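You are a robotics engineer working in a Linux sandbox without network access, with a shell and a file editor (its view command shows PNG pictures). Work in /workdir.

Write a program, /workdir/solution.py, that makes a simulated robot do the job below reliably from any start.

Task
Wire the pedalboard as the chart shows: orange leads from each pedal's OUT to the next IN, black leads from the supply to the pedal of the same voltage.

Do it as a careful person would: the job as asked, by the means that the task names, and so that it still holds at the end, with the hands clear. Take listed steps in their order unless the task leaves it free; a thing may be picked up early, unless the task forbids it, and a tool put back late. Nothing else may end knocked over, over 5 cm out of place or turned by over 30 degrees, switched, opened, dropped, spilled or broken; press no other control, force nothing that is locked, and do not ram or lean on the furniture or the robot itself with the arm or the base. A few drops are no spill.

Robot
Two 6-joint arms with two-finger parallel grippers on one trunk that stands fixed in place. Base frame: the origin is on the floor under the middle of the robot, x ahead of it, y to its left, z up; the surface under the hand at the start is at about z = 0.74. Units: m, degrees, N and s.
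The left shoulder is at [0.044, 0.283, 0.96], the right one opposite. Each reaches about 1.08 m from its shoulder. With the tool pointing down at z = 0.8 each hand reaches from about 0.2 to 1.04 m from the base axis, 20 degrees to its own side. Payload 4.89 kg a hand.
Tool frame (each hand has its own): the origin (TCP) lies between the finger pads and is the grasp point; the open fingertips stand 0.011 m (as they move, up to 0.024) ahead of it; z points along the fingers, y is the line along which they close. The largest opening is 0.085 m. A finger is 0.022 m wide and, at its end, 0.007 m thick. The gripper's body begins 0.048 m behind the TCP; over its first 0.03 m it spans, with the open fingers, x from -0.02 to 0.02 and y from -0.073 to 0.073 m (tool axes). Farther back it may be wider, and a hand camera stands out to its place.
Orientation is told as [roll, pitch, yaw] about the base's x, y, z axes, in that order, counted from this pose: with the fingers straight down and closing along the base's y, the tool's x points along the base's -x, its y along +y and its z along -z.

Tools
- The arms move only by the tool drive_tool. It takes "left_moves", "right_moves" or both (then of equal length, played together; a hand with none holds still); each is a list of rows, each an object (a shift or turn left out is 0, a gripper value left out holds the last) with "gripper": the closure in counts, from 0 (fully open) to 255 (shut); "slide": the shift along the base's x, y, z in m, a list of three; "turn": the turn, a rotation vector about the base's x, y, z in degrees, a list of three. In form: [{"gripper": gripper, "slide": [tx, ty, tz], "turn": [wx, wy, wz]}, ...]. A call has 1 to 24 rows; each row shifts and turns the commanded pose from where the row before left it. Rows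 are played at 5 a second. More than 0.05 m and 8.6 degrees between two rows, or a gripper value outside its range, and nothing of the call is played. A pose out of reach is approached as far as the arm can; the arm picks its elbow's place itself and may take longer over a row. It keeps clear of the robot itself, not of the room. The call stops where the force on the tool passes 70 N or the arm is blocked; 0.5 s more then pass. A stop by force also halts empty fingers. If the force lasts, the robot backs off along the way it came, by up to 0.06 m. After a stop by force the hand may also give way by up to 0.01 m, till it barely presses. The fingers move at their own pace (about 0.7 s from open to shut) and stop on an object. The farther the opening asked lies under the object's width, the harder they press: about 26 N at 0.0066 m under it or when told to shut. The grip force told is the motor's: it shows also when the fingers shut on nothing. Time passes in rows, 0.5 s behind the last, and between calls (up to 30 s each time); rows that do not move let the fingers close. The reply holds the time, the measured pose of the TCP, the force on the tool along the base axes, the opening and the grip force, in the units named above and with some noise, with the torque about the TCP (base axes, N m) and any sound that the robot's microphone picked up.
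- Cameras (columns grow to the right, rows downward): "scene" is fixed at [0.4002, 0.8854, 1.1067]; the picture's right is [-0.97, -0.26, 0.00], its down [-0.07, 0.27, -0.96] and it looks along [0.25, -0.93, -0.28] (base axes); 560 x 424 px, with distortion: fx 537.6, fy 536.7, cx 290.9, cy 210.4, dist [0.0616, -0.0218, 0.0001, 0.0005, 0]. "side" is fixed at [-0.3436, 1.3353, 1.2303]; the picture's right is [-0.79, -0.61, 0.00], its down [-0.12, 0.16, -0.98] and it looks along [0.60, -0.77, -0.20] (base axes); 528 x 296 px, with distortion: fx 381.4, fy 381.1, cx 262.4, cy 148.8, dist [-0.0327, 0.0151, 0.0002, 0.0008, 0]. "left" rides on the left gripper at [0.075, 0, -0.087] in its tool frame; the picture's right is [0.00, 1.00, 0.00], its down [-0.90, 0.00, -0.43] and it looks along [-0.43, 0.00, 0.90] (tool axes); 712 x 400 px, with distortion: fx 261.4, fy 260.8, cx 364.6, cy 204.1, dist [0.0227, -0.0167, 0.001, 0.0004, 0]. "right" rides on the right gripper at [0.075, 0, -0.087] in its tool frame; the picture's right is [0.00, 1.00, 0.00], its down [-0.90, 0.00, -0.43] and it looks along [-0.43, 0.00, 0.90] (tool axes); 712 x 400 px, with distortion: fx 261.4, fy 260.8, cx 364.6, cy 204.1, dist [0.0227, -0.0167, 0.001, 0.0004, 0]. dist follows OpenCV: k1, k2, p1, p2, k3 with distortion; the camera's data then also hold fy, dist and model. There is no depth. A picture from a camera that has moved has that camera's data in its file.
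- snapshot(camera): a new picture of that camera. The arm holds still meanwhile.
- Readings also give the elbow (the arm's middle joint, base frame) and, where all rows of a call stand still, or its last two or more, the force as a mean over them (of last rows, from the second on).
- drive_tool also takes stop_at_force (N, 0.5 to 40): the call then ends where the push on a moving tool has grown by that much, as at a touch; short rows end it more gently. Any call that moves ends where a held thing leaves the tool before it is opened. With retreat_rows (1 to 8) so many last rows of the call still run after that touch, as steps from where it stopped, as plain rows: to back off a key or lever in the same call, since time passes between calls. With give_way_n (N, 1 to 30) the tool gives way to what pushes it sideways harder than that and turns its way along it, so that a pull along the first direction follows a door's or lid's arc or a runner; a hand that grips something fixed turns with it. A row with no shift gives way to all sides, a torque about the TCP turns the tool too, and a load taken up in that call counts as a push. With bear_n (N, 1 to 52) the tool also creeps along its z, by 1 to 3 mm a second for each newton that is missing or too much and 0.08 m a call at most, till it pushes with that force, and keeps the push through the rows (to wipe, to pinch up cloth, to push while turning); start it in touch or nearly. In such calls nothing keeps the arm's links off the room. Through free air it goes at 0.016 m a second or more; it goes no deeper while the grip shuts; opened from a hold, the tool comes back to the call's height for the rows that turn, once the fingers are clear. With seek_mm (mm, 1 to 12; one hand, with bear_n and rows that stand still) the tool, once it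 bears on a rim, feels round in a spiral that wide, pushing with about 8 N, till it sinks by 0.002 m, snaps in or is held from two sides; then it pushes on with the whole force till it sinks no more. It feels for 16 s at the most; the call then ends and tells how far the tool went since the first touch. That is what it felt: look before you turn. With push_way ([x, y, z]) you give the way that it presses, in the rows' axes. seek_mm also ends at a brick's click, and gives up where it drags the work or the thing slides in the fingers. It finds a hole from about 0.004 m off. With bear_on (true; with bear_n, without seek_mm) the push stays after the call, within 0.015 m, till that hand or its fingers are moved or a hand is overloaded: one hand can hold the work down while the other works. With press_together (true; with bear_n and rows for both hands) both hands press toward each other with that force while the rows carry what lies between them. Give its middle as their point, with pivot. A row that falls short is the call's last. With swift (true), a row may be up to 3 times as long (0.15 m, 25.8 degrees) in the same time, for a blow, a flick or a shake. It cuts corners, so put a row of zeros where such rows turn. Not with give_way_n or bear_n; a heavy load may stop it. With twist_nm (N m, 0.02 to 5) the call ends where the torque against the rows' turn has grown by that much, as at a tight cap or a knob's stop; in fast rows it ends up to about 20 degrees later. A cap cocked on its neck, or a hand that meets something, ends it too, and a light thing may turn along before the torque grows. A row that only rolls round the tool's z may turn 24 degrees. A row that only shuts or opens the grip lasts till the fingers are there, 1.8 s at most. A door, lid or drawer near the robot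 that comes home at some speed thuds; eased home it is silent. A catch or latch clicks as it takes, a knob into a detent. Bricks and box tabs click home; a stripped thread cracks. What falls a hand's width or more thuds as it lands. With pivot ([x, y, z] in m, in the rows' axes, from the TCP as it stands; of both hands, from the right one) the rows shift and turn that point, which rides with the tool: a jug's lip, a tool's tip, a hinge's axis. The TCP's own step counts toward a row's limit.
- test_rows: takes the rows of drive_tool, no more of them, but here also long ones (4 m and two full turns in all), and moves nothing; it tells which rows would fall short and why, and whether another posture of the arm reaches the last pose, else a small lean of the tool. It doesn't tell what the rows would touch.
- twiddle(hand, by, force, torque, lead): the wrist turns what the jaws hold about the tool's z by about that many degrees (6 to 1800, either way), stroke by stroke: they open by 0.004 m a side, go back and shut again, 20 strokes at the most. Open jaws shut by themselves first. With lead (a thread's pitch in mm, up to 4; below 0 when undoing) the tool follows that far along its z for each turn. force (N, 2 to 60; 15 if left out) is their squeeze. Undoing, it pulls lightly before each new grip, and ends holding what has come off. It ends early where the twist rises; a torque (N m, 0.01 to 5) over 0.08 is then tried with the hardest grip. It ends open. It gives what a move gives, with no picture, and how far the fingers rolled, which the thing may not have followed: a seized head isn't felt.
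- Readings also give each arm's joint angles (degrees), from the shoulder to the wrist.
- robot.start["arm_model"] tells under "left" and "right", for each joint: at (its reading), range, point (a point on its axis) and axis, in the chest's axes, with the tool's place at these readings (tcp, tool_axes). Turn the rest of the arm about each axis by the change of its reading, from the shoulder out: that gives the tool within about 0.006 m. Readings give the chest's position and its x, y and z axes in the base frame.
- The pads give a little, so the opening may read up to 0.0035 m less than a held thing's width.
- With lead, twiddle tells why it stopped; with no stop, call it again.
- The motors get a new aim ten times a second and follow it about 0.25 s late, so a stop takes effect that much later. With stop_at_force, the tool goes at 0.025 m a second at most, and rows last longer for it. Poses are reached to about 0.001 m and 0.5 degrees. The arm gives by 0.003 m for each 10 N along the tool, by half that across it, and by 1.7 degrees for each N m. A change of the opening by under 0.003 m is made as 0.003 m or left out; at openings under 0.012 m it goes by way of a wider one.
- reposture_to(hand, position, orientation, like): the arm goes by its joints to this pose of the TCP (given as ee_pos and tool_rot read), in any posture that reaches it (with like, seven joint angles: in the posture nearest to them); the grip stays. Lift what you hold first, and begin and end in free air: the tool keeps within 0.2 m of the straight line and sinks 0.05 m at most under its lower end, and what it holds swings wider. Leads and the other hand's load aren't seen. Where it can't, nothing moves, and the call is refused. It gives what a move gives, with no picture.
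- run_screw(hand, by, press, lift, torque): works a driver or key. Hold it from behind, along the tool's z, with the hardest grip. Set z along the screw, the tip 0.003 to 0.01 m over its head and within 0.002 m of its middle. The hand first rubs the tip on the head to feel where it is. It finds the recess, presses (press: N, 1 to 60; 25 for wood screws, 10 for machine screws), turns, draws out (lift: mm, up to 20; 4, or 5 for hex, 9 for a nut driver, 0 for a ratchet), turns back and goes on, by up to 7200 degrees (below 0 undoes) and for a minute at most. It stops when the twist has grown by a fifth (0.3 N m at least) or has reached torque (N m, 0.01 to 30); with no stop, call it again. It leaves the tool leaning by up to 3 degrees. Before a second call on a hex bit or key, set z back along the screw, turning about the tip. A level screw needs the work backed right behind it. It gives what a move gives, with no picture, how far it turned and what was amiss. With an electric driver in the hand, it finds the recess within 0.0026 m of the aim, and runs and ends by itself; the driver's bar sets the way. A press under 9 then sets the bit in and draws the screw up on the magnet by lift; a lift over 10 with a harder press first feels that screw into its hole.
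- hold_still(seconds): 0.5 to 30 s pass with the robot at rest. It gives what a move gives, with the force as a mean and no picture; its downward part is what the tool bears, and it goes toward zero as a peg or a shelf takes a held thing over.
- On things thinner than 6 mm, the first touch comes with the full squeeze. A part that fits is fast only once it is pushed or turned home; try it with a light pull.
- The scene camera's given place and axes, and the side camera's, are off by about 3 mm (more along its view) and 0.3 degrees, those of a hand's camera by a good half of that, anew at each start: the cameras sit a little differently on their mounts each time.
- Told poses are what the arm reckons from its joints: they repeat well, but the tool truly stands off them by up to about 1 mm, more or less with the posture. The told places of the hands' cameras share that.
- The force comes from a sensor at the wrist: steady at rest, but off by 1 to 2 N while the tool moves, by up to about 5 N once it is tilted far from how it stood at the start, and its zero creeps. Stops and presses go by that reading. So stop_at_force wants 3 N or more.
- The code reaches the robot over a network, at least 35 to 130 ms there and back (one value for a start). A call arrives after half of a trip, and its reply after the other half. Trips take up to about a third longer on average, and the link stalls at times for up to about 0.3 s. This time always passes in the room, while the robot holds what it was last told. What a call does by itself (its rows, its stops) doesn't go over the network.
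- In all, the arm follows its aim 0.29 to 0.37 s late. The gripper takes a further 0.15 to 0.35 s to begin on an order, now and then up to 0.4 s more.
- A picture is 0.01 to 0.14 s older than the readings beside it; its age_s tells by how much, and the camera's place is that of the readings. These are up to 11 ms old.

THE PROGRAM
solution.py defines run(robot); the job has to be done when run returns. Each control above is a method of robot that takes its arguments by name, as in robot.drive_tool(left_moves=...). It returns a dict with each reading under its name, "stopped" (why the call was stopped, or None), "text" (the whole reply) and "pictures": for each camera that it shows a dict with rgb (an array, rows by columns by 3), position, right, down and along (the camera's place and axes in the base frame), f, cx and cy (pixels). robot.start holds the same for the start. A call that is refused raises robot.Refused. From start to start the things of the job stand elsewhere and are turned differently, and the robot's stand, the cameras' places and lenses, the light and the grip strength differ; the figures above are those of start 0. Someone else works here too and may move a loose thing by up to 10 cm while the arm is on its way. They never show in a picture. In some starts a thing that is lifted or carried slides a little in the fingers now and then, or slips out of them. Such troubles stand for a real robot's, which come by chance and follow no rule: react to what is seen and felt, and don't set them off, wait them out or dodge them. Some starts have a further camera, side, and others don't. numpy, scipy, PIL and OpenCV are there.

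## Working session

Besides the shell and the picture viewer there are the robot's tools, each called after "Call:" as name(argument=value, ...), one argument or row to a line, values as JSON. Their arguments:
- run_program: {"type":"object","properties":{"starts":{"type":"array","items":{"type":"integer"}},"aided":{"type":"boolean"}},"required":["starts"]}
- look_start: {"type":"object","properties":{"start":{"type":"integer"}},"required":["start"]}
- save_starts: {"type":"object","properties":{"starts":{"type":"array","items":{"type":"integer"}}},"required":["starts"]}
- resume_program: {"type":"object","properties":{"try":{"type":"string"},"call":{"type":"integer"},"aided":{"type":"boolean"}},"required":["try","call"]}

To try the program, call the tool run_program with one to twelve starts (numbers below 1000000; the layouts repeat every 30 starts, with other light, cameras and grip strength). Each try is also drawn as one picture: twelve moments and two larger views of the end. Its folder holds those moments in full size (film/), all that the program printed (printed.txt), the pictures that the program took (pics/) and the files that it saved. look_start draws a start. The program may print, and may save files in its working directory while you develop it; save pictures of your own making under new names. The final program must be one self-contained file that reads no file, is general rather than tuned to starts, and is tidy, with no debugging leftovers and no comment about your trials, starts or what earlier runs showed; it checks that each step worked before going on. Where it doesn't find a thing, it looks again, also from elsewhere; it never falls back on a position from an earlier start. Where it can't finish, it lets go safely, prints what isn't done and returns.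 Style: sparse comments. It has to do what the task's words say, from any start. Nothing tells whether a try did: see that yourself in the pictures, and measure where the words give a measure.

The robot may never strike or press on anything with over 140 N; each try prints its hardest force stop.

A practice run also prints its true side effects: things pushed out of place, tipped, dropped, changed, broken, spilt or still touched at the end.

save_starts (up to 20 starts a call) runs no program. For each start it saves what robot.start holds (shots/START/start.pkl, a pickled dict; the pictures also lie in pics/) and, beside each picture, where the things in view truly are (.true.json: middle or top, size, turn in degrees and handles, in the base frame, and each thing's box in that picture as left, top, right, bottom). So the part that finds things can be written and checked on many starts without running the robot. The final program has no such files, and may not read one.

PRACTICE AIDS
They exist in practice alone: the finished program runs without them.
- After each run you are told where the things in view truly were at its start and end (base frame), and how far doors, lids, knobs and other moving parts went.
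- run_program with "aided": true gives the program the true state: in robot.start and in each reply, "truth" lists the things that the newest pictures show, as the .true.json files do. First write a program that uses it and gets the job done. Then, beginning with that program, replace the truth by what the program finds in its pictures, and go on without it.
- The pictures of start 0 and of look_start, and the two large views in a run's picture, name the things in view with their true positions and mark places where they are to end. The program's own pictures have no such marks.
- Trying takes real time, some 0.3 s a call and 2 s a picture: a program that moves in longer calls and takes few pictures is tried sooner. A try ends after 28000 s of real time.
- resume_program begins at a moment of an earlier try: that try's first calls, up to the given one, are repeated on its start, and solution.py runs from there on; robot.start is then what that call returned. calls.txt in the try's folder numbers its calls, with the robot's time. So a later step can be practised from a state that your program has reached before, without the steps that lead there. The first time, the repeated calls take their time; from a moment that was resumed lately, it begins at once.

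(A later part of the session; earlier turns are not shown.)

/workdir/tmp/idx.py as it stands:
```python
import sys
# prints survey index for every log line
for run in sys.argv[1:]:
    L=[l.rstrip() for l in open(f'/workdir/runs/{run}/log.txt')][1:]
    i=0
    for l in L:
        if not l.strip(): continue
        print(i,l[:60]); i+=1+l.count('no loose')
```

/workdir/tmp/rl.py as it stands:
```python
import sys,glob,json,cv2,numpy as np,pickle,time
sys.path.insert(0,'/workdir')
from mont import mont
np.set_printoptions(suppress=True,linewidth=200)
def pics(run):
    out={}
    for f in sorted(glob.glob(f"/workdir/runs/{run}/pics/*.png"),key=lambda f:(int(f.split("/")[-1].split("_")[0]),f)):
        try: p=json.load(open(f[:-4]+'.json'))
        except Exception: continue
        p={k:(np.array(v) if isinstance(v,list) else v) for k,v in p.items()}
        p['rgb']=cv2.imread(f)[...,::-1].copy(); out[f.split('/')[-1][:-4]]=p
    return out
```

Call:
run_program(
  starts=[51,82,54,55,57,58,89,94,97,99,91,126],
)

```text
start 51: the program ran to its end; ended at 1154 s after 549 calls; force stops 0; side effects: none; picture: runs/034_start51/film.png
truly, at the start (base frame, m): patch lead middle [0.724, 0.201, 0.743]; patch plug middle [0.702, 0.318, 0.747], turned 9.0 degrees; patch plug middle [0.744, 0.318, 0.747], turned 147.0 degrees; patch lead middle [0.755, -0.121, 0.743]; patch plug middle [0.708, -0.012, 0.747], turned -177.0 degrees; patch plug middle [0.749, -0.002, 0.747], turned -170.0 degrees; patch lead middle [0.698, -0.405, 0.743]; patch plug middle [0.704, -0.286, 0.747], turned -5.0 degrees; patch plug middle [0.745, -0.295, 0.747], turned 133.0 degrees; power lead middle [0.591, 0.125, 0.743]; power plug middle [0.576, 0.232, 0.746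], turned 23.0 degrees; power plug middle [0.618, 0.23, 0.746], turned 3.0 degrees; power lead middle [0.631, -0.098, 0.743]; power plug middle [0.615, 0.009, 0.746], turned 24.0 degrees; power plug middle [0.657, 0.007, 0.746], turned 3.0 degrees; power lead middle [0.59, -0.324, 0.743]
truly, at the end (base frame, m): patch lead middle [0.666, 0.089, 0.759]; patch plug middle [0.781, 0.113, 0.776], turned -87.0 degrees; patch plug middle [0.781, 0.069, 0.776], turned 67.0 degrees; patch lead middle [0.676, -0.086, 0.766]; patch plug middle [0.782, 0.007, 0.776], turned -90.0 degrees; patch plug middle [0.782, -0.143, 0.776], turned 88.0 degrees; patch lead middle [0.667, -0.239, 0.759]; patch plug middle [0.782, -0.205, 0.776], turned -54.0 degrees; patch plug middle [0.782, -0.274, 0.776], turned 88.0 degrees; power lead middle [0.68, 0.056, 0.773]; power plug middle [0.774, -0.037, 0.776], turned 89.0 degrees; power plug middle [0.774, 0.144, 0.776], turned 91.0 degrees; power lead middle [0.673, -0.032, 0.76]; power plug middle [0.774, 0.037, 0.776], turned -91.0 degrees; power plug middle [0.775, -0.099, 0.776], turned 86.0 degrees; power lead middle [0.671, -0.124, 0.759]

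start 82: the program ran to its end; ended at 1733 s after 881 calls; force stops 0; side effects: none; picture: runs/034_start82/film.png
truly, at the start (base frame, m): patch lead middle [0.677, 0.111, 0.743]; patch plug middle [0.603, 0.203, 0.747], turned 168.0 degrees; patch plug middle [0.639, 0.223, 0.747], turned 43.0 degrees; patch lead middle [0.606, -0.201, 0.743]; patch plug middle [0.595, -0.081, 0.747], turned -8.0 degrees; patch plug middle [0.636, -0.091, 0.747], turned 35.0 degrees; patch lead middle [0.623, -0.412, 0.744]; patch plug middle [0.602, -0.295, 0.747], turned 178.0 degrees; patch plug middle [0.646, -0.295, 0.747], turned 178.0 degrees; power lead middle [0.541, 0.228, 0.743]; power plug middle [0.54, 0.337, 0.746], turned 14.0 degrees; power plug middle [0.581, 0.329, 0.746], turned -5.0 degrees; power lead middle [0.522, -0.055, 0.743]; power plug middle [0.558, 0.048, 0.746], turned -4.0 degrees; power plug middle [0.594, 0.027, 0.746], turned -24.0 degrees; power lead middle [0.566, -0.355, 0.743]
truly, at the end (base frame, m): patch lead middle [0.579, 0.066, 0.761]; patch plug middle [0.689, 0.102, 0.776], turned -89.0 degrees; patch plug middle [0.69, 0.058, 0.776], turned 91.0 degrees; patch lead middle [0.584, -0.093, 0.759]; patch plug middle [0.691, -0.004, 0.776], turned -87.0 degrees; patch plug middle [0.693, -0.154, 0.776], turned -87.0 degrees; patch lead middle [0.58, -0.251, 0.759]; patch plug middle [0.694, -0.216, 0.776], turned -64.0 degrees; patch plug middle [0.695, -0.285, 0.776], turned 89.0 degrees; power lead middle [0.605, -0.052, 0.768]; power plug middle [0.683, 0.027, 0.776], turned -89.0 degrees; power plug middle [0.685, -0.11, 0.776], turned 93.0 degrees; power lead middle [0.608, 0.044, 0.783]; power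 plug middle [0.684, -0.048, 0.776], turned 92.0 degrees; power plug middle [0.681, 0.133, 0.776], turned 91.0 degrees; power lead middle [0.582, -0.135, 0.759]

start 54: the program ran to its end; ended at 1047 s after 535 calls; force stops 0; side effects: none; picture: runs/034_start54/film.png
truly, at the start (base frame, m): patch lead middle [0.59, 0.272, 0.743]; patch plug middle [0.624, 0.381, 0.747], turned -16.0 degrees; patch plug middle [0.664, 0.367, 0.747], turned -14.0 degrees; patch lead middle [0.569, -0.065, 0.743]; patch plug middle [0.549, 0.039, 0.747], turned -3.0 degrees; patch plug middle [0.591, 0.033, 0.747], turned 14.0 degrees; patch lead middle [0.584, -0.243, 0.743]; patch plug middle [0.547, -0.13, 0.747], turned 112.0 degrees; patch plug middle [0.589, -0.124, 0.747], turned 61.0 degrees; power lead middle [0.54, 0.34, 0.743]; power plug middle [0.509, 0.444, 0.746], turned 26.0 degrees; power plug middle [0.551, 0.448, 0.746], turned 23.0 degrees; power lead middle [0.388, -0.059, 0.743]; power plug middle [0.425, 0.043, 0.746], turned -5.0 degrees; power plug middle [0.461, 0.021, 0.746], turned -25.0 degrees; power lead middle [0.477, -0.317, 0.743]
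truly, at the end (base frame, m): patch lead middle [0.516, 0.207, 0.759]; patch plug middle [0.629, 0.216, 0.776], turned -88.0 degrees; patch plug middle [0.629, 0.172, 0.776], turned -84.0 degrees; patch lead middle [0.53, 0.025, 0.756]; patch plug middle [0.63, 0.11, 0.776], turned -88.0 degrees; patch plug middle [0.63, -0.04, 0.776], turned 86.0 degrees; patch lead middle [0.515, -0.138, 0.76]; patch plug middle [0.63, -0.102, 0.776], turned -89.0 degrees; patch plug middle [0.63, -0.171, 0.776], turned -79.0 degrees; power lead middle [0.55, 0.14, 0.773]; power plug middle [0.622, 0.066, 0.776], turned -89.0 degrees; power plug middle [0.622, 0.247, 0.776], turned -87.0 degrees; power lead middle [0.522, 0.066, 0.759]; power plug middle [0.622, 0.141, 0.776], turned -93.0 degrees; power plug middle [0.623, 0.004, 0.776], turned -88.0 degrees; power lead middle [0.538, -0.013, 0.757]

start 55: the program ran to its end; ended at 1092 s after 545 calls; force stops 0; side effects: none; picture: runs/034_start55/film.png
truly, at the start (base frame, m): patch lead middle [0.649, 0.212, 0.743]; patch plug middle [0.647, 0.328, 0.747], turned 2.0 degrees; patch plug middle [0.689, 0.326, 0.747], turned 5.0 degrees; patch lead middle [0.632, -0.072, 0.743]; patch plug middle [0.601, 0.043, 0.747], turned 13.0 degrees; patch plug middle [0.643, 0.047, 0.747], turned 148.0 degrees; patch lead middle [0.607, -0.334, 0.743]; patch plug middle [0.592, -0.216, 0.747], turned 5.0 degrees; patch plug middle [0.634, -0.218, 0.747], turned 144.0 degrees; power lead middle [0.55, 0.119, 0.743]; power plug middle [0.498, 0.214, 0.746], turned 38.0 degrees; power plug middle [0.538, 0.227, 0.746], turned 24.0 degrees; power lead middle [0.533, -0.083, 0.742]; power plug middle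 [0.493, 0.013, 0.746], turned 20.0 degrees; power plug middle [0.534, 0.011, 0.746], turned 2.0 degrees; power lead middle [0.477, -0.251, 0.743]
truly, at the end (base frame, m): patch lead middle [0.562, 0.152, 0.759]; patch plug middle [0.676, 0.161, 0.776], turned -88.0 degrees; patch plug middle [0.676, 0.117, 0.776], turned 79.0 degrees; patch lead middle [0.565, -0.018, 0.759]; patch plug middle [0.675, 0.055, 0.776], turned 2.0 degrees; patch plug middle [0.674, -0.095, 0.776], turned 88.0 degrees; patch lead middle [0.558, -0.191, 0.76]; patch plug middle [0.673, -0.157, 0.776], turned -90.0 degrees; patch plug middle [0.672, -0.226, 0.776], turned -89.0 degrees; power lead middle [0.571, 0.101, 0.764]; power plug middle [0.669, 0.192, 0.776], turned -89.0 degrees; power plug middle [0.667, 0.011, 0.776], turned -74.0 degrees; power lead middle [0.573, 0.003, 0.763]; power plug middle [0.668, 0.086, 0.776], turned -93.0 degrees; power plug middle [0.667, -0.051, 0.776], turned 54.0 degrees; power lead middle [0.563, -0.077, 0.759]

start 57: the program ran to its end; ended at 1050 s after 546 calls; force stops 0; side effects: none; picture: runs/034_start57/film.png
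truly, at the start (base frame, m): patch lead middle [0.731, 0.283, 0.743]; patch plug middle [0.704, 0.388, 0.747], turned 28.0 degrees; patch plug middle [0.744, 0.403, 0.747], turned 32.0 degrees; patch lead middle [0.677, -0.03, 0.743]; patch plug middle [0.659, 0.087, 0.747], turned 7.0 degrees; patch plug middle [0.701, 0.086, 0.747], turned 129.0 degrees; patch lead middle [0.645, -0.241, 0.743]; patch plug middle [0.646, -0.122, 0.747], turned 1.0 degrees; patch plug middle [0.688, -0.13, 0.747], turned 165.0 degrees; power lead middle [0.498, 0.22, 0.743]; power plug middle [0.464, 0.324, 0.746], turned 33.0 degrees; power plug middle [0.506, 0.329, 0.746], turned 13.0 degrees; power lead middle [0.583, -0.058, 0.743]; power plug middle [0.55, 0.045, 0.746], turned 33.0 degrees; power plug middle [0.591, 0.05, 0.746], turned 13.0 degrees; power lead middle [0.452, -0.166, 0.743]
truly, at the end (base frame, m): patch lead middle [0.636, 0.185, 0.76]; patch plug middle [0.743, 0.173, 0.776], turned 87.0 degrees; patch plug middle [0.742, 0.129, 0.776], turned 87.0 degrees; patch lead middle [0.629, -0.005, 0.758]; patch plug middle [0.741, 0.067, 0.776], turned -89.0 degrees; patch plug middle [0.737, -0.083, 0.776], turned 85.0 degrees; patch lead middle [0.621, -0.175, 0.76]; patch plug middle [0.737, -0.145, 0.776], turned 88.0 degrees; patch plug middle [0.735, -0.214, 0.776], turned 88.0 degrees; power lead middle [0.638, 0.112, 0.763]; power plug middle [0.737, 0.204, 0.776], turned -88.0 degrees; power plug middle [0.733, 0.023, 0.776], turned -96.0 degrees; power lead middle [0.65, -0.003, 0.761]; power plug middle [0.734, 0.098, 0.776], turned -95.0 degrees; power plug middle [0.732, -0.039, 0.776], turned 88.0 degrees; power lead middle [0.636, -0.059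, 0.761]

start 58: the program ran to its end; ended at 1206 s after 626 calls; force stops 0; side effects: none; picture: runs/034_start58/film.png
truly, at the start (base frame, m): patch lead middle [0.768, 0.297, 0.743]; patch plug middle [0.743, 0.408, 0.747], turned 16.0 degrees; patch plug middle [0.784, 0.416, 0.747], turned 28.0 degrees; patch lead middle [0.724, -0.017, 0.743]; patch plug middle [0.709, 0.101, 0.747], turned 5.0 degrees; patch plug middle [0.751, 0.099, 0.747], turned 141.0 degrees; patch lead middle [0.754, -0.324, 0.743]; patch plug middle [0.717, -0.211, 0.747], turned 16.0 degrees; patch plug middle [0.759, -0.205, 0.747], turned 154.0 degrees; power lead middle [0.598, 0.234, 0.742]; power plug middle [0.51, 0.302, 0.746], turned -171.0 degrees; power plug middle [0.545, 0.326, 0.746], turned 37.0 degrees; power lead middle [0.637, 0.046, 0.743]; power plug middle [0.625, 0.154, 0.746], turned 9.0 degrees; power plug middle [0.667, 0.151, 0.746], turned 44.0 degrees; power lead middle [0.644, -0.206, 0.743]
truly, at the end (base frame, m): patch lead middle [0.677, 0.214, 0.758]; patch plug middle [0.788, 0.218, 0.776], turned -85.0 degrees; patch plug middle [0.789, 0.174, 0.776], turned 83.0 degrees; patch lead middle [0.682, 0.036, 0.759]; patch plug middle [0.79, 0.112, 0.776], turned 89.0 degrees; patch plug middle [0.793, -0.038, 0.776], turned 90.0 degrees; patch lead middle [0.68, -0.136, 0.76]; patch plug middle [0.794, -0.1, 0.776], turned -88.0 degrees; patch plug middle [0.795, -0.169, 0.776], turned -86.0 degrees; power lead middle [0.721, 0.174, 0.772]; power plug middle [0.784, 0.068, 0.776], turned -90.0 degrees; power plug middle [0.78, 0.248, 0.776], turned 93.0 degrees; power lead middle [0.694, -0.023, 0.762]; power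 plug middle [0.786, -0.069, 0.776], turned -87.0 degrees; power plug middle [0.785, 0.036, 0.776], turned 89.0 degrees; power lead middle [0.684, 0.065, 0.76]

start 89: the program ran to its end; ended at 1089 s after 533 calls; force stops 0; side effects: none; picture: runs/034_start89/film.png
truly, at the start (base frame, m): patch lead middle [0.665, 0.211, 0.743]; patch plug middle [0.601, 0.311, 0.747], turned 44.0 degrees; patch plug middle [0.64, 0.327, 0.747], turned 174.0 degrees; patch lead middle [0.579, -0.11, 0.743]; patch plug middle [0.554, 0.006, 0.747], turned 10.0 degrees; patch plug middle [0.596, 0.008, 0.747], turned 144.0 degrees; patch lead middle [0.571, -0.348, 0.743]; patch plug middle [0.539, -0.234, 0.747], turned 13.0 degrees; patch plug middle [0.581, -0.23, 0.747], turned 147.0 degrees; power lead middle [0.475, 0.168, 0.743]; power plug middle [0.429, 0.266, 0.746], turned 40.0 degrees; power plug middle [0.469, 0.276, 0.746], turned 20.0 degrees; power lead middle [0.468, -0.215, 0.743]; power plug middle [0.43, -0.113, 0.746], turned 19.0 degrees; power plug middle [0.471, -0.106, 0.746], turned 148.0 degrees; power lead middle [0.452, -0.333, 0.743]
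truly, at the end (base frame, m): patch lead middle [0.546, 0.122, 0.759]; patch plug middle [0.652, 0.116, 0.776], turned 87.0 degrees; patch plug middle [0.649, 0.072, 0.776], turned -92.0 degrees; patch lead middle [0.531, -0.057, 0.759]; patch plug middle [0.644, 0.01, 0.776], turned -84.0 degrees; patch plug middle [0.636, -0.139, 0.776], turned 84.0 degrees; patch lead middle [0.516, -0.228, 0.759]; patch plug middle [0.632, -0.201, 0.776], turned -24.0 degrees; patch plug middle [0.629, -0.27, 0.776], turned 86.0 degrees; power lead middle [0.546, 0.055, 0.766]; power plug middle [0.636, -0.033, 0.776], turned -95.0 degrees; power plug middle [0.646, 0.148, 0.776], turned 86.0 degrees; power lead middle [0.535, -0.023, 0.76]; power plug middle [0.64, 0.042, 0.776], turned -92.0 degrees; power plug middle [0.632, -0.095, 0.776], turned -88.0 degrees; power lead middle [0.527, -0.112, 0.76]

start 94: the program ran to its end; ended at 1049 s after 518 calls; force stops 0; side effects: none; picture: runs/034_start94/film.png
truly, at the start (base frame, m): patch lead middle [0.746, 0.256, 0.743]; patch plug middle [0.675, 0.352, 0.747], turned 34.0 degrees; patch plug middle [0.713, 0.371, 0.747], turned -155.0 degrees; patch lead middle [0.648, -0.039, 0.743]; patch plug middle [0.597, 0.069, 0.747], turned 23.0 degrees; patch plug middle [0.638, 0.08, 0.747], turned 159.0 degrees; patch lead middle [0.636, -0.354, 0.743]; patch plug middle [0.597, -0.241, 0.747], turned 16.0 degrees; patch plug middle [0.639, -0.235, 0.747], turned 155.0 degrees; power lead middle [0.56, 0.284, 0.743]; power plug middle [0.537, 0.391, 0.746], turned 27.0 degrees; power plug middle [0.579, 0.391, 0.746], turned 7.0 degrees; power lead middle [0.47, -0.029, 0.743]; power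 plug middle [0.488, 0.078, 0.746], turned 6.0 degrees; power plug middle [0.527, 0.064, 0.746], turned -15.0 degrees; power lead middle [0.474, -0.245, 0.743]
truly, at the end (base frame, m): patch lead middle [0.613, 0.165, 0.759]; patch plug middle [0.719, 0.158, 0.776], turned 85.0 degrees; patch plug middle [0.715, 0.114, 0.776], turned -93.0 degrees; patch lead middle [0.594, -0.013, 0.759]; patch plug middle [0.71, 0.052, 0.776], turned -92.0 degrees; patch plug middle [0.697, -0.097, 0.776], turned 76.0 degrees; patch lead middle [0.575, -0.183, 0.76]; patch plug middle [0.692, -0.159, 0.776], turned -93.0 degrees; patch plug middle [0.686, -0.228, 0.776], turned 84.0 degrees; power lead middle [0.613, 0.099, 0.772]; power plug middle [0.699, 0.009, 0.776], turned -101.0 degrees; power plug middle [0.715, 0.189, 0.776], turned 89.0 degrees; power lead middle [0.599, 0.021, 0.761]; power plug middle [0.706, 0.084, 0.776], turned -96.0 degrees; power plug middle [0.694, -0.053, 0.776], turned 88.0 degrees; power lead middle [0.597, -0.069, 0.761]

start 97: the program ran to its end; ended at 1098 s after 577 calls; force stops 0; side effects: none; picture: runs/034_start97/film.png
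truly, at the start (base frame, m): patch lead middle [0.679, 0.249, 0.743]; patch plug middle [0.648, 0.364, 0.747], turned 6.0 degrees; patch plug middle [0.69, 0.368, 0.747], turned 170.0 degrees; patch lead middle [0.553, -0.001, 0.744]; patch plug middle [0.545, 0.118, 0.747], turned 179.0 degrees; patch plug middle [0.586, 0.114, 0.747], turned 173.0 degrees; patch lead middle [0.55, -0.265, 0.743]; patch plug middle [0.548, -0.147, 0.747], turned -1.0 degrees; patch plug middle [0.589, -0.153, 0.747], turned 137.0 degrees; power lead middle [0.489, 0.171, 0.743]; power plug middle [0.421, 0.256, 0.746], turned 48.0 degrees; power plug middle [0.458, 0.275, 0.746], turned 84.0 degrees; power lead middle [0.507, 0.042, 0.743]; power plug middle [0.423, 0.111, 0.746], turned 42.0 degrees; power plug middle [0.456, 0.138, 0.746], turned -155.0 degrees; power lead middle [0.445, -0.196, 0.743]
truly, at the end (base frame, m): patch lead middle [0.535, 0.18, 0.759]; patch plug middle [0.641, 0.18, 0.776], turned 88.0 degrees; patch plug middle [0.64, 0.136, 0.776], turned 86.0 degrees; patch lead middle [0.526, 0.003, 0.759]; patch plug middle [0.638, 0.074, 0.776], turned 87.0 degrees; patch plug middle [0.634, -0.076, 0.776], turned 86.0 degrees; patch lead middle [0.516, -0.168, 0.76]; patch plug middle [0.632, -0.138, 0.776], turned 86.0 degrees; patch plug middle [0.63, -0.207, 0.776], turned 88.0 degrees; power lead middle [0.535, 0.122, 0.766]; power plug middle [0.635, 0.211, 0.776], turned -96.0 degrees; power plug middle [0.63, 0.03, 0.776], turned -98.0 degrees; power lead middle [0.529, 0.037, 0.76]; power plug middle [0.632, 0.105, 0.776], turned -92.0 degrees; power plug middle [0.628, -0.032, 0.776], turned -93.0 degrees; power lead middle [0.524, -0.053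, 0.759]

start 99: the program ran to its end; ended at 1141 s after 588 calls; force stops 0; side effects: none; picture: runs/034_start99/film.png
truly, at the start (base frame, m): patch lead middle [0.666, 0.144, 0.743]; patch plug middle [0.707, 0.255, 0.747], turned -27.0 degrees; patch plug middle [0.743, 0.234, 0.747], turned -28.0 degrees; patch lead middle [0.624, -0.13, 0.743]; patch plug middle [0.604, -0.013, 0.747], turned 11.0 degrees; patch plug middle [0.646, -0.013, 0.747], turned 141.0 degrees; patch lead middle [0.638, -0.365, 0.743]; patch plug middle [0.593, -0.255, 0.747], turned 21.0 degrees; patch plug middle [0.634, -0.246, 0.747], turned 155.0 degrees; power lead middle [0.515, 0.093, 0.742]; power plug middle [0.462, 0.166, 0.746], turned 25.0 degrees; power plug middle [0.504, 0.171, 0.746], turned 12.0 degrees; power lead middle [0.571, -0.058, 0.742]; power plug middle [0.526, 0.034, 0.746], turned 169.0 degrees; power plug middle [0.563, 0.053, 0.746], turned 40.0 degrees; power lead middle [0.417, -0.244, 0.743]
truly, at the end (base frame, m): patch lead middle [0.674, -0.127, 0.815]; patch plug middle [0.693, -0.188, 0.776], turned -91.0 degrees; patch plug middle [0.697, -0.038, 0.776], turned 89.0 degrees; patch lead middle [0.587, 0.055, 0.764]; patch plug middle [0.698, 0.024, 0.776], turned -91.0 degrees; patch plug middle [0.699, 0.068, 0.776], turned -86.0 degrees; patch lead middle [0.577, -0.281, 0.759]; patch plug middle [0.693, -0.25, 0.776], turned 85.0 degrees; patch plug middle [0.691, -0.319, 0.776], turned 87.0 degrees; power lead middle [0.604, 0.0, 0.764]; power plug middle [0.693, 0.099, 0.776], turned 77.0 degrees; power plug middle [0.689, -0.082, 0.776], turned 80.0 degrees; power lead middle [0.589, -0.068,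 0.759]; power plug middle [0.69, -0.007, 0.776], turned -90.0 degrees; power plug middle [0.687, -0.144, 0.776], turned -90.0 degrees; power lead middle [0.592, -0.167, 0.759]

start 91: the program ran to its end; ended at 1605 s after 806 calls; force stops 0; side effects: none; picture: runs/034_start91/film.png
truly, at the start (base frame, m): patch lead middle [0.685, 0.163, 0.744]; patch plug middle [0.682, 0.226, 0.747], turned 52.0 degrees; patch plug middle [0.715, 0.252, 0.747], turned 43.0 degrees; patch lead middle [0.566, -0.146, 0.743]; patch plug middle [0.554, -0.027, 0.747], turned 3.0 degrees; patch plug middle [0.596, -0.031, 0.747], turned 139.0 degrees; patch lead middle [0.572, -0.389, 0.743]; patch plug middle [0.554, -0.272, 0.747], turned 6.0 degrees; patch plug middle [0.596, -0.273, 0.747], turned 142.0 degrees; power lead middle [0.438, 0.113, 0.743]; power plug middle [0.39, 0.211, 0.746], turned 42.0 degrees; power plug middle [0.431, 0.222, 0.746], turned 21.0 degrees; power lead middle [0.531, -0.249, 0.743]; power plug middle [0.454, -0.172, 0.746], turned 51.0 degrees; power plug middle [0.488, -0.149, 0.746], turned 40.0 degrees; power lead middle [0.478, -0.42, 0.743]
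truly, at the end (base frame, m): patch lead middle [0.572, -0.042, 0.761]; patch plug middle [0.637, -0.01, 0.776], turned -92.0 degrees; patch plug middle [0.639, 0.034, 0.776], turned -93.0 degrees; patch lead middle [0.538, -0.144, 0.764]; patch plug middle [0.636, -0.073, 0.776], turned 89.0 degrees; patch plug middle [0.631, -0.222, 0.776], turned 91.0 degrees; patch lead middle [0.52, -0.291, 0.759]; patch plug middle [0.63, -0.284, 0.776], turned -92.0 degrees; patch plug middle [0.628, -0.353, 0.776], turned 84.0 degrees; power lead middle [0.547, -0.028, 0.767]; power plug middle [0.627, -0.116, 0.776], turned 92.0 degrees; power plug middle [0.632, 0.065, 0.776], turned -90.0 degrees; power lead middle [0.565, -0.155, 0.773]; power plug middle [0.629, -0.041, 0.776], turned 89.0 degrees; power plug middle [0.623, -0.253, 0.776], turned -90.0 degrees; power lead middle [0.562, -0.195, 0.768]

start 126: the program ran to its end; ended at 1210 s after 571 calls; force stops 0; side effects: none; picture: runs/034_start126/film.png
truly, at the start (base frame, m): patch lead middle [0.745, 0.209, 0.743]; patch plug middle [0.714, 0.324, 0.747], turned 171.0 degrees; patch plug middle [0.756, 0.327, 0.747], turned 173.0 degrees; patch lead middle [0.671, -0.16, 0.743]; patch plug middle [0.653, -0.048, 0.747], turned 14.0 degrees; patch plug middle [0.695, -0.048, 0.747], turned 83.0 degrees; patch lead middle [0.671, -0.35, 0.745]; patch plug middle [0.655, -0.232, 0.747], turned -122.0 degrees; patch plug middle [0.697, -0.234, 0.747], turned 38.0 degrees; power lead middle [0.595, 0.198, 0.743]; power plug middle [0.545, 0.295, 0.746], turned 43.0 degrees; power plug middle [0.585, 0.306, 0.746], turned 22.0 degrees; power lead middle [0.608, -0.064, 0.743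]; power plug middle [0.567, 0.037, 0.746], turned 38.0 degrees; power plug middle [0.608, 0.045, 0.746], turned 28.0 degrees; power lead middle [0.643, -0.341, 0.742]
truly, at the end (base frame, m): patch lead middle [0.63, 0.104, 0.754]; patch plug middle [0.738, 0.136, 0.776], turned -92.0 degrees; patch plug middle [0.737, 0.092, 0.776], turned 88.0 degrees; patch lead middle [0.624, -0.039, 0.757]; patch plug middle [0.735, 0.03, 0.776], turned 85.0 degrees; patch plug middle [0.729, -0.12, 0.776], turned 86.0 degrees; patch lead middle [0.611, -0.213, 0.76]; patch plug middle [0.727, -0.182, 0.776], turned -91.0 degrees; patch plug middle [0.725, -0.251, 0.776], turned -87.0 degrees; power lead middle [0.652, 0.07, 0.761]; power plug middle [0.733, 0.167, 0.776], turned 86.0 degrees; power plug middle [0.726, -0.014, 0.776], turned -31.0 degrees; power lead middle [0.625, -0.006, 0.759]; power plug middle [0.729, 0.061, 0.776], turned -90.0 degrees; power plug middle [0.724, -0.075, 0.776], turned -136.0 degrees; power lead middle [0.62, -0.096, 0.758]
```

```bash
cd /workdir; cat tmp/odd.sh; tmp/odd.sh 034 230; python3 tmp/fin.py 034 4 0.52
```

```text
#!/bin/bash
for d in runs/$1_start*; do echo "== $d $(grep -c . $d/log.txt) $(head -1 $d/log.txt | cut -c1-26)"; grep -nE "SETBACK|BLOCKED|board|UNSEAT|pinch|taut|cable0|flip| z[-0-9]|blind|Not done|shift" $d/log.txt | sed -E 's/ F \[[^]]*\] at \[[^]]*\]$//; s/hole //g; s/\[\[/[/g; s/\]\]/]/g; s/grip/|/g; s/ +/ /g' | cut -c1-${2:-330}; done
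== runs/034_start126 24 [ 0.7317 -0.0476 -0.0253] 
9:spread l@36,3,96 c0.0 pinch [22. 2.] F1board [ 4.2 2.5 -4.5] 0.99
24:park l@33,37,76 c1.1 cable0.04 w2.3 -> [33. 31.]
== runs/034_start51 23 [ 0.7885 -0.0695  0.0063] 
== runs/034_start54 22 [ 0.6331  0.0354 -0.0019] 
9:spread l@34,1,71 c0.0 pinch [26. 2.] F1
15:spread r@-22,7,84 c1.1 cable0.05 w3.2
22:first 0.212 [42. 31.] l@41,29,81 c0.3 z2 | 3.4,0.0,-1.1 [-0.4, -1.2] in 2:-1 8:7 max 11
== runs/034_start55 22 [ 0.6816 -0.0191 -0.0054] 
9:spread l@34,4,89 c0.0 pinch [22. 2.] F1
14:second -0.075 r@-5,18,-82 c0.0 | -0.6,0.6,-0.3 [1.2, -0.0] BLOCKED -2:2 -2:5 -2:8 F [-8. -1. 1.] at [ 0.9 -0. ] | 1.3,1.2,4.6 [0.8, -0.4] in 14:-3 30:11 max 18
== runs/034_start57 23 [ 0.7446 -0.0093 -0.018 ] 
6:spread l@39,4,111 c0.0 pinch [22. 1.] F1
9:park l@23,19,50 c0.3 z7 w0.0 SETBACK the fingers missed the plug
10:park l@23,21,57 c0.3 z8 w0.0 SETBACK the fingers missed the plug
11:park l@19,23,64 c1.2 cable0.05 w2.4 -> [19. 34.]
12:park l@20,22,53 c1.1 cable0.04 w2.4 -> [19. 30.]
== runs/034_start58 28 [0.7983 0.0367 0.0196] [0.
7:spread l@36,5,103 c0.0 pinch [19. 2.] F1
17:first -0.106 [-22. 33.] SETBACK the lead is no longer there
18:first -0.106 [-17. 33.] r@-22,33,-89 c0.3 w2.3 SETBACK the fingers missed the plug
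19:park r@-21,33,100 c1.1 cable0.04 w2.7 -> [-21. 27.]
20:first -0.106 [-17. 28.] r@-22,27,-90 c0.3 w2.3 SETBACK the fingers missed the plug
21:park r@-17,27,100 c0.3 z8 w0.0 SETBACK the fingers missed the plug
22:blind first r@-24,27,97 c1.2 cable0.07 z3 w2.3 -> [-15. 26.]
26:second 0.106 l@-10,29,130 c0.0 flip -> [ 4. 27.]
== runs/034_start82 44 [ 0.6974 -0.0796  0.0194] 
20:park r@-4,41,72 c1.4 cable0.14 w2.4 -> [-3. 35.]
21:first -0.031 [12. 30.] r@5,33,61 c0.0 w3.6 SETBACK the fingers missed the plug
22:first -0.031 [ 6. 32.] SETBACK the lead is no longer there
23:park r@2,34,54 c1.1 cable0.04 z2 w2.4 -> [-4. 34.]
24:first -0.031 [-0. 32.] SETBACK the lead is no longer there
25:blind first SETBACK the lead is no longer there
29:first 0.031 [-0. 32.] SETBACK the lead is no longer there
30:park SETBACK the lead is no longer there
31:park SETBACK the lead is no longer there
32:blind first r@-3,34,45 c1.1 cable0.04 w3.6 -> [11. 30.]
33:first 0.031 [13. 26.] l@15,20,8 c0.3 z8 w0.0 SETBACK the fingers missed the plug
34:park SETBACK the lead is no longer there
35:park SETBACK the lead is no longer there
36:blind first r@11,30,56 c1.1 cable0.04 z2 w1.9 -> [19. 29.]
37:park r@17,25,165 c0.3 w2.9 SETBACK the fingers missed the plug
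38:park l@21,32,-27 c1.4 cable0.14 w2.9 -> [10. 35.]
39:first 0.031 [14. 29.] l@16,21,8 c0.3 z8 w0.0 SETBACK the fingers missed the plug
40:blind first l@12,30,-143 c0.3 w2.9 SETBACK the fingers missed the plug
41:park l@13,29,24 c1.1 cable0.04 w3.2 -> [12. 34.]
43:second 0.212 l@8,11,112 c0.3 | 3.0,1.4,-5.4 [-0.0, -0.8] BLOCKED 3:2 3:8 4:15 4:23 F [-23. 1. 5.] at [0.5 3.3] | 3.4,1.4,-5.4 [0.4, -0.8] BLOCKED 2:-0 4:6 4:14 4:19 F [-20. 1. 3.] at [0.1 1.5] | 2.8,1.4,-5.7 [0.4, -1.2] BLOCKED
44:second 0.212 r@9,26,138 c0.0 | 1.0,2.8,11.7 SETBACK the plug sits askew in the fingers -> [10. 27.]
== runs/034_start89 22 [ 0.6286 -0.0711  0.0142] 
9:spread l@37,2,114 c0.0 pinch [27. -7.] F0board [ 17. 6.7 -17.4] 0.98
12:second 0.181 l@32,14,81 c0.3 | -1.4,2.0,-7.4 [0.4, -0.4] in 18:-2 32:9 max 15 F [-6. -1.1 -1.3] at [-0.6 -0.6]board [ 1.1 0.5 -1.1] 0.99
== runs/034_start91 37 [ 0.6404 -0.1483 -0.0283] 
5:park r@-17,20,103 c0.3 SETBACK the cable caught
7:park r@-29,18,86 c1.4 cable0.12 w2.2 -> [-29. 32.]
9:spread crossed l@37,-4,129 c0.0 pinch [28. -2.] F1
12:spread l@38,28,-111 c1.1 cable0.05 z4 w3.2
17:spread r@ c0.3 [-0.9 -1.6 17.2] 0.004 SETBACK the fingers could not close
18:spread r@1,9,77 c1.3 cable0.10 w3.6
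28:blind first l@-10,31,-158 c0.0 | 4.7,-0.2,-0.3 [0.8, -1.2] in 2:-1 8:8 max 11
29:second 0.000 r@-17,28,-160 c1.4 cable0.04 z4 w2.5 -> [ 3. 26.]
33:first 0.212 [33. 34.] l@27,34,79 c0.0 w2.5 SETBACK the fingers missed the plug
34:first 0.031 [25. 34.] l@33,34,101 c0.3 z8 w0.0 SETBACK the fingers missed the plug
35:park l@26,34,-99 c0.3 w2.5 SETBACK the fingers missed the plug
36:park l@24,35,63 c1.2 cable0.07 z2 w0.4 -> [18. 34.]
37:blind first l@28,32,56 c0.0 | 2.6,-0.2,-0.3 [] in -1:1 9:6 max 11
== runs/034_start94 21 [ 0.6917 -0.0274 -0.0326] 
8:spread l@37,3,118 c0.0 pinch [27. -7.] F1board [ 11.5 4.3 -11.5] 0.99
11:second 0.181 l@32,13,74 c0.0 | -1.4,2.2,-7.7 [-0.0, -0.8] in 19:-2 34:12 max 16 F [-6.1 1.4 -1.4] at [ 1.3 -0.8]board [ 2.3 0.7 -2.4] 0.99
18:second -0.206 r@-26,20,-97 c0.0 | -1.1,0.2,0.0 [0.4, -0.4] in 18:-2 32:16 max 17 F [-7. 0. 0.2] at [-0.2 -0.3]board [ 1.5 -0.3 1.7] 0.99
== runs/034_start97 24 [ 0.6277 -0.0049  0.014 ] 
9:shift l@12,9,65 c0.0
10:spread l@36,-3,96 c0.0 pinch [28. -8.] F1board [ 12.2 5.1 -12.8] 0.98
14:spread l@ c0.3 [-0.4 -1.4 8. ] 0.0 SETBACK the fingers could not close
20:second -0.206 r@-26,17,-79 c0.0 | -1.2,0.4,1.4 [-0.8, -0.4] in 19:-1 31:13 max 13 F [-5.5 -1.5 -2.2] at [-0.1 -0.3]board [ 1.1 -0.2 0.6] 0.99
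== runs/034_start99 24 [ 0.6891 -0.119   0.0278] 
8:spread l@36,-2,60 c0.0 pinch [22. 2.] F0board [ 6.1 3. -6.8] 0.99
10:first 0.137 [34. 12.] l@30,23,86 c0.0 | 1.8,0.8,-3.2 [-0.0, -2.4] BLOCKED 18:-2 18:10 21:9 24:10 25:16 27:16 31:16 33:19 36:17 40:17 F [-16. 6. -0.] at [2.8 0.4] SETBACK the board gave way -> [ 8. 14.]board [ 6.2 2. -5.9] 0.99
14:spread r@ c0.3 [ 1. -0.9 2.7] 0.0 SETBACK the fingers could not close
15:spread l@21,19,-119 c1.3 cable0.09 w3.7
```

View /workdir/tmp/a.png

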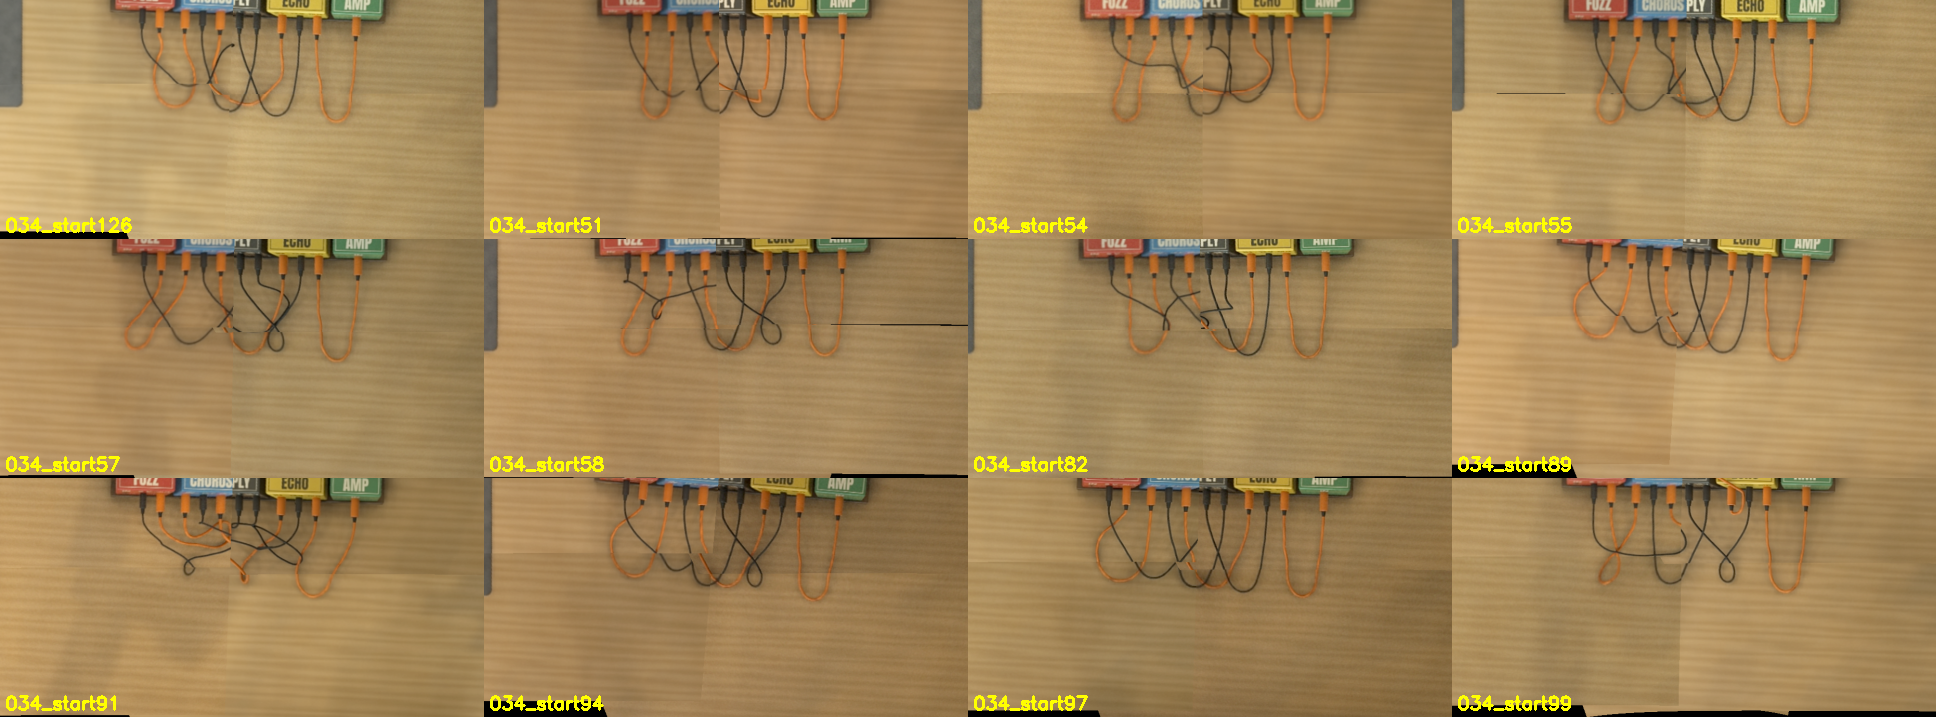

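```bash
cd /workdir && sed -n 18,46p runs/034_start82/log.txt | cut -c1-150 | cat -n; python3 tmp/idx.py 034_start82 | sed -n 15,44p | cut -c1-40 | tr '\n' '|'; cat tmp/seq2.py; cat tmp/fin.py
```

```text
     1	first -0.106 [-16.  33.] r@-15,29,97 c0.0 grip 2.9,0.2,0.3 hole [[-0.4, 0.8]] in 5:-1 11:8 max 11 F [-6.  -3.1 -0.8] at [-0.5 -0.8]
     2	second 0.000 r@-15,33,160 c0.0 grip 3.1,0.2,0.0 hole [] in 5:-1 11:7 max 10 F [-6.1 -0.9 -2.3] at [-1.4 -0.9]
     3	park r@-4,41,72 c1.4 cable0.14 w2.4 -> [-3. 35.]
     4	first -0.031 [12. 30.] r@5,33,61 c0.0 w3.6 SETBACK the fingers missed the plug
     5	first -0.031 [ 6. 32.] SETBACK the lead is no longer there
     6	park r@2,34,54 c1.1 cable0.04 z2 w2.4 -> [-4. 34.]
     7	first -0.031 [-0. 32.] SETBACK the lead is no longer there
     8	blind first SETBACK the lead is no longer there
     9	stage l@41,32,85 c0.0 -> [ 3. 26.]
    10	first -0.031 [ 3. 26.] l@26,27,109 c0.0 grip 5.0,-0.2,-0.6 hole [] in 1:1 10:8 max 12 F [-6.1  2.3 -2.1] at [ 0.7 -0.9]
    11	second 0.106 r@3,27,116 c0.3 grip 2.5,0.2,0.3 hole [[-0.4, 0.4]] in 4:-1 10:6 max 9 F [-2.7 -0.6 -0.2] at [-0.5 -0.8]
    12	first 0.031 [-0. 32.] SETBACK the lead is no longer there
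    13	park SETBACK the lead is no longer there
    14	park SETBACK the lead is no longer there
    15	blind first r@-3,34,45 c1.1 cable0.04 w3.6 -> [11. 30.]
    16	first 0.031 [13. 26.] l@15,20,8 c0.3 z8 w0.0 SETBACK the fingers missed the plug
    17	park SETBACK the lead is no longer there
    18	park SETBACK the lead is no longer there
    19	blind first r@11,30,56 c1.1 cable0.04 z2 w1.9 -> [19. 29.]
    20	park r@17,25,165 c0.3 w2.9 SETBACK the fingers missed the plug
    21	park l@21,32,-27 c1.4 cable0.14 w2.9 -> [10. 35.]
    22	first 0.031 [14. 29.] l@16,21,8 c0.3 z8 w0.0 SETBACK the fingers missed the plug
    23	blind first l@12,30,-143 c0.3 w2.9 SETBACK the fingers missed the plug
    24	park l@13,29,24 c1.1 cable0.04 w3.2 -> [12. 34.]
    25	first 0.031 [19. 32.] l@18,28,44 c0.0 grip 2.9,0.2,-0.9 hole [] in 4:-2 10:7 max 10 F [-5.4  0.8 -1.7] at [ 0.6 -1. ]
    26	second 0.212 l@8,11,112 c0.3 grip 3.0,1.4,-5.4 hole [[-0.0, -0.8]] BLOCKED 3:2 3:8 4:15 4:23 F [-23.   1.   5.] at [0.5 3.3] grip 3.4,1.4,-5.4 hole [[
    27	second 0.212 r@9,26,138 c0.0 grip 1.0,2.8,11.7 SETBACK the plug sits askew in the fingers -> [10. 27.]
    28	second 0.212 l@10,27,99 c0.0 grip 4.7,-0.2,-0.3 hole [[-0.0, -0.8]] in 3:-1 9:6 max 10 F [-5.3  0.8 -0.8] at [ 0.2 -0.8]
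14 second -0.206 r@-26,20,-88 c0.0 grip |15 first -0.106 [-16.  33.] r@-15,29,97 |16 second 0.000 r@-15,33,160 c0.0 grip 3|17 park r@-4,41,72 c1.4 cable0.14 w2.4 -|18 first -0.031 [12. 30.] r@5,33,61 c0.0|19 first -0.031 [ 6. 32.] SETBACK the le|20 park r@2,34,54 c1.1 cable0.04 z2 w2.4|21 first -0.031 [-0. 32.] SETBACK the le|22 blind first SETBACK the lead is no lo|23 stage l@41,32,85 c0.0 -> [ 3. 26.]|24 first -0.031 [ 3. 26.] l@26,27,109 c0|25 second 0.106 r@3,27,116 c0.3 grip 2.5|26 first 0.031 [-0. 32.] SETBACK the lea|27 park SETBACK the lead is no longer th|28 park SETBACK the lead is no longer th|29 blind first r@-3,34,45 c1.1 cable0.04|30 first 0.031 [13. 26.] l@15,20,8 c0.3 |31 park SETBACK the lead is no longer th|32 park SETBACK the lead is no longer th|33 blind first r@11,30,56 c1.1 cable0.04|34 park r@17,25,165 c0.3 w2.9 SETBACK th|35 park l@21,32,-27 c1.4 cable0.14 w2.9 |36 first 0.031 [14. 29.] l@16,21,8 c0.3 |37 blind first l@12,30,-143 c0.3 w2.9 SE|38 park l@13,29,24 c1.1 cable0.04 w3.2 -|39 first 0.031 [19. 32.] l@18,28,44 c0.0|40 second 0.212 l@8,11,112 c0.3 grip 3.0|41 second 0.212 r@9,26,138 c0.0 grip 1.0|42 second 0.212 l@10,27,99 c0.0 grip 4.7|import sys
sys.path.insert(0,'/workdir/tmp')
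from fin import *
# run cols scale idx  o0 o1 f0 f1
run=sys.argv[1]; cols=int(sys.argv[2]); sc=float(sys.argv[3]); idx=eval(sys.argv[4]); o0,o1,f0,f1=map(float,sys.argv[5:9])
pose,sv,P=surveys(run)
print(len(sv),pose)
def draw2(pose,s,tag,sc):
    hid=[box_corners(pose,(-0.2,0.2),(-0.1,-0.3),(0,0.001))]
    v=TableView(s,(pose[0]-f1,pose[1]+o0),(pose[0]-f0,pose[1]+o1),hid)
    im=(255*(np.clip(v.rgb,0,255)/255)**0.7).astype('u1')[::-1,::-1,::-1].copy()
    if sc!=1: im=cv2.resize(im,None,fx=sc,fy=sc,interpolation=cv2.INTER_AREA if sc<1 else cv2.INTER_CUBIC)
    cv2.putText(im,tag,(5,18),0,0.6,(0,255,255),2); return im
cv2.imwrite('/workdir/tmp/a.png',mont([draw2(pose,sv[i],str(i),sc) for i in idx if i<len(sv)],cols))
import sys,glob
sys.path.insert(0,'/workdir/tmp')
from rl import *
from vis import *
def surveys(run):
    P=pics(run)
    pose=find_board([P['000_left'],P['000_right']])[1]
    ks=[k for k in P if not k.startswith('000') and ('left' in k or 'right' in k)]
    hi=lambda k: abs(P[k]['position'][2]-(0.74+0.29+0.087))<0.005
    sv=[];i=0
    while i+3<len(ks):
        if all(hi(k) for k in ks[i:i+4]) and 'left' in ks[i] and 'right' in ks[i+1]: sv.append([P[k] for k in ks[i:i+4]]); i+=4
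        else: i+=1
    return pose,sv,P
def draw(pose,s,lo=-0.45,hi=0.48,tag='',sc=1,back=0.04):
    hid=[box_corners(pose,(-0.2,0.2),(-0.1,-0.3),(0,0.001))]
    v=TableView(s,(pose[0]-0.42,pose[1]+lo),(pose[0]+back,pose[1]+hi),hid)
    im=(255*(np.clip(v.rgb,0,255)/255)**0.7).astype('u1')[::-1,::-1,::-1].copy()
    if sc!=1: im=cv2.resize(im,None,fx=sc,fy=sc,interpolation=cv2.INTER_AREA)
    cv2.putText(im,tag,(5,im.shape[0]-8),0,0.6,(0,255,255),2); return im
if __name__=='__main__':
    ims=[]
    for d in sorted(glob.glob(f'/workdir/runs/{sys.argv[1]}*')):
        run=d.split('/')[-1]; pose,sv,P=surveys(run)
        ims.append(draw(pose,sv[-1],tag=run,sc=float(sys.argv[3])))
    cv2.imwrite('/workdir/tmp/a.png',mont(ims,int(sys.argv[2])))
```

```bash
cd /workdir && python3 tmp/seq2.py 034_start82 5 1.1 "[17,18,19,20,21,22,23,26,27,29,30,31,33,34,35,36,37,38,39,40]" -0.12 0.24 0.14 0.46
```

```text
44 [ 0.69203046 -0.07574497  0.03490659]
```

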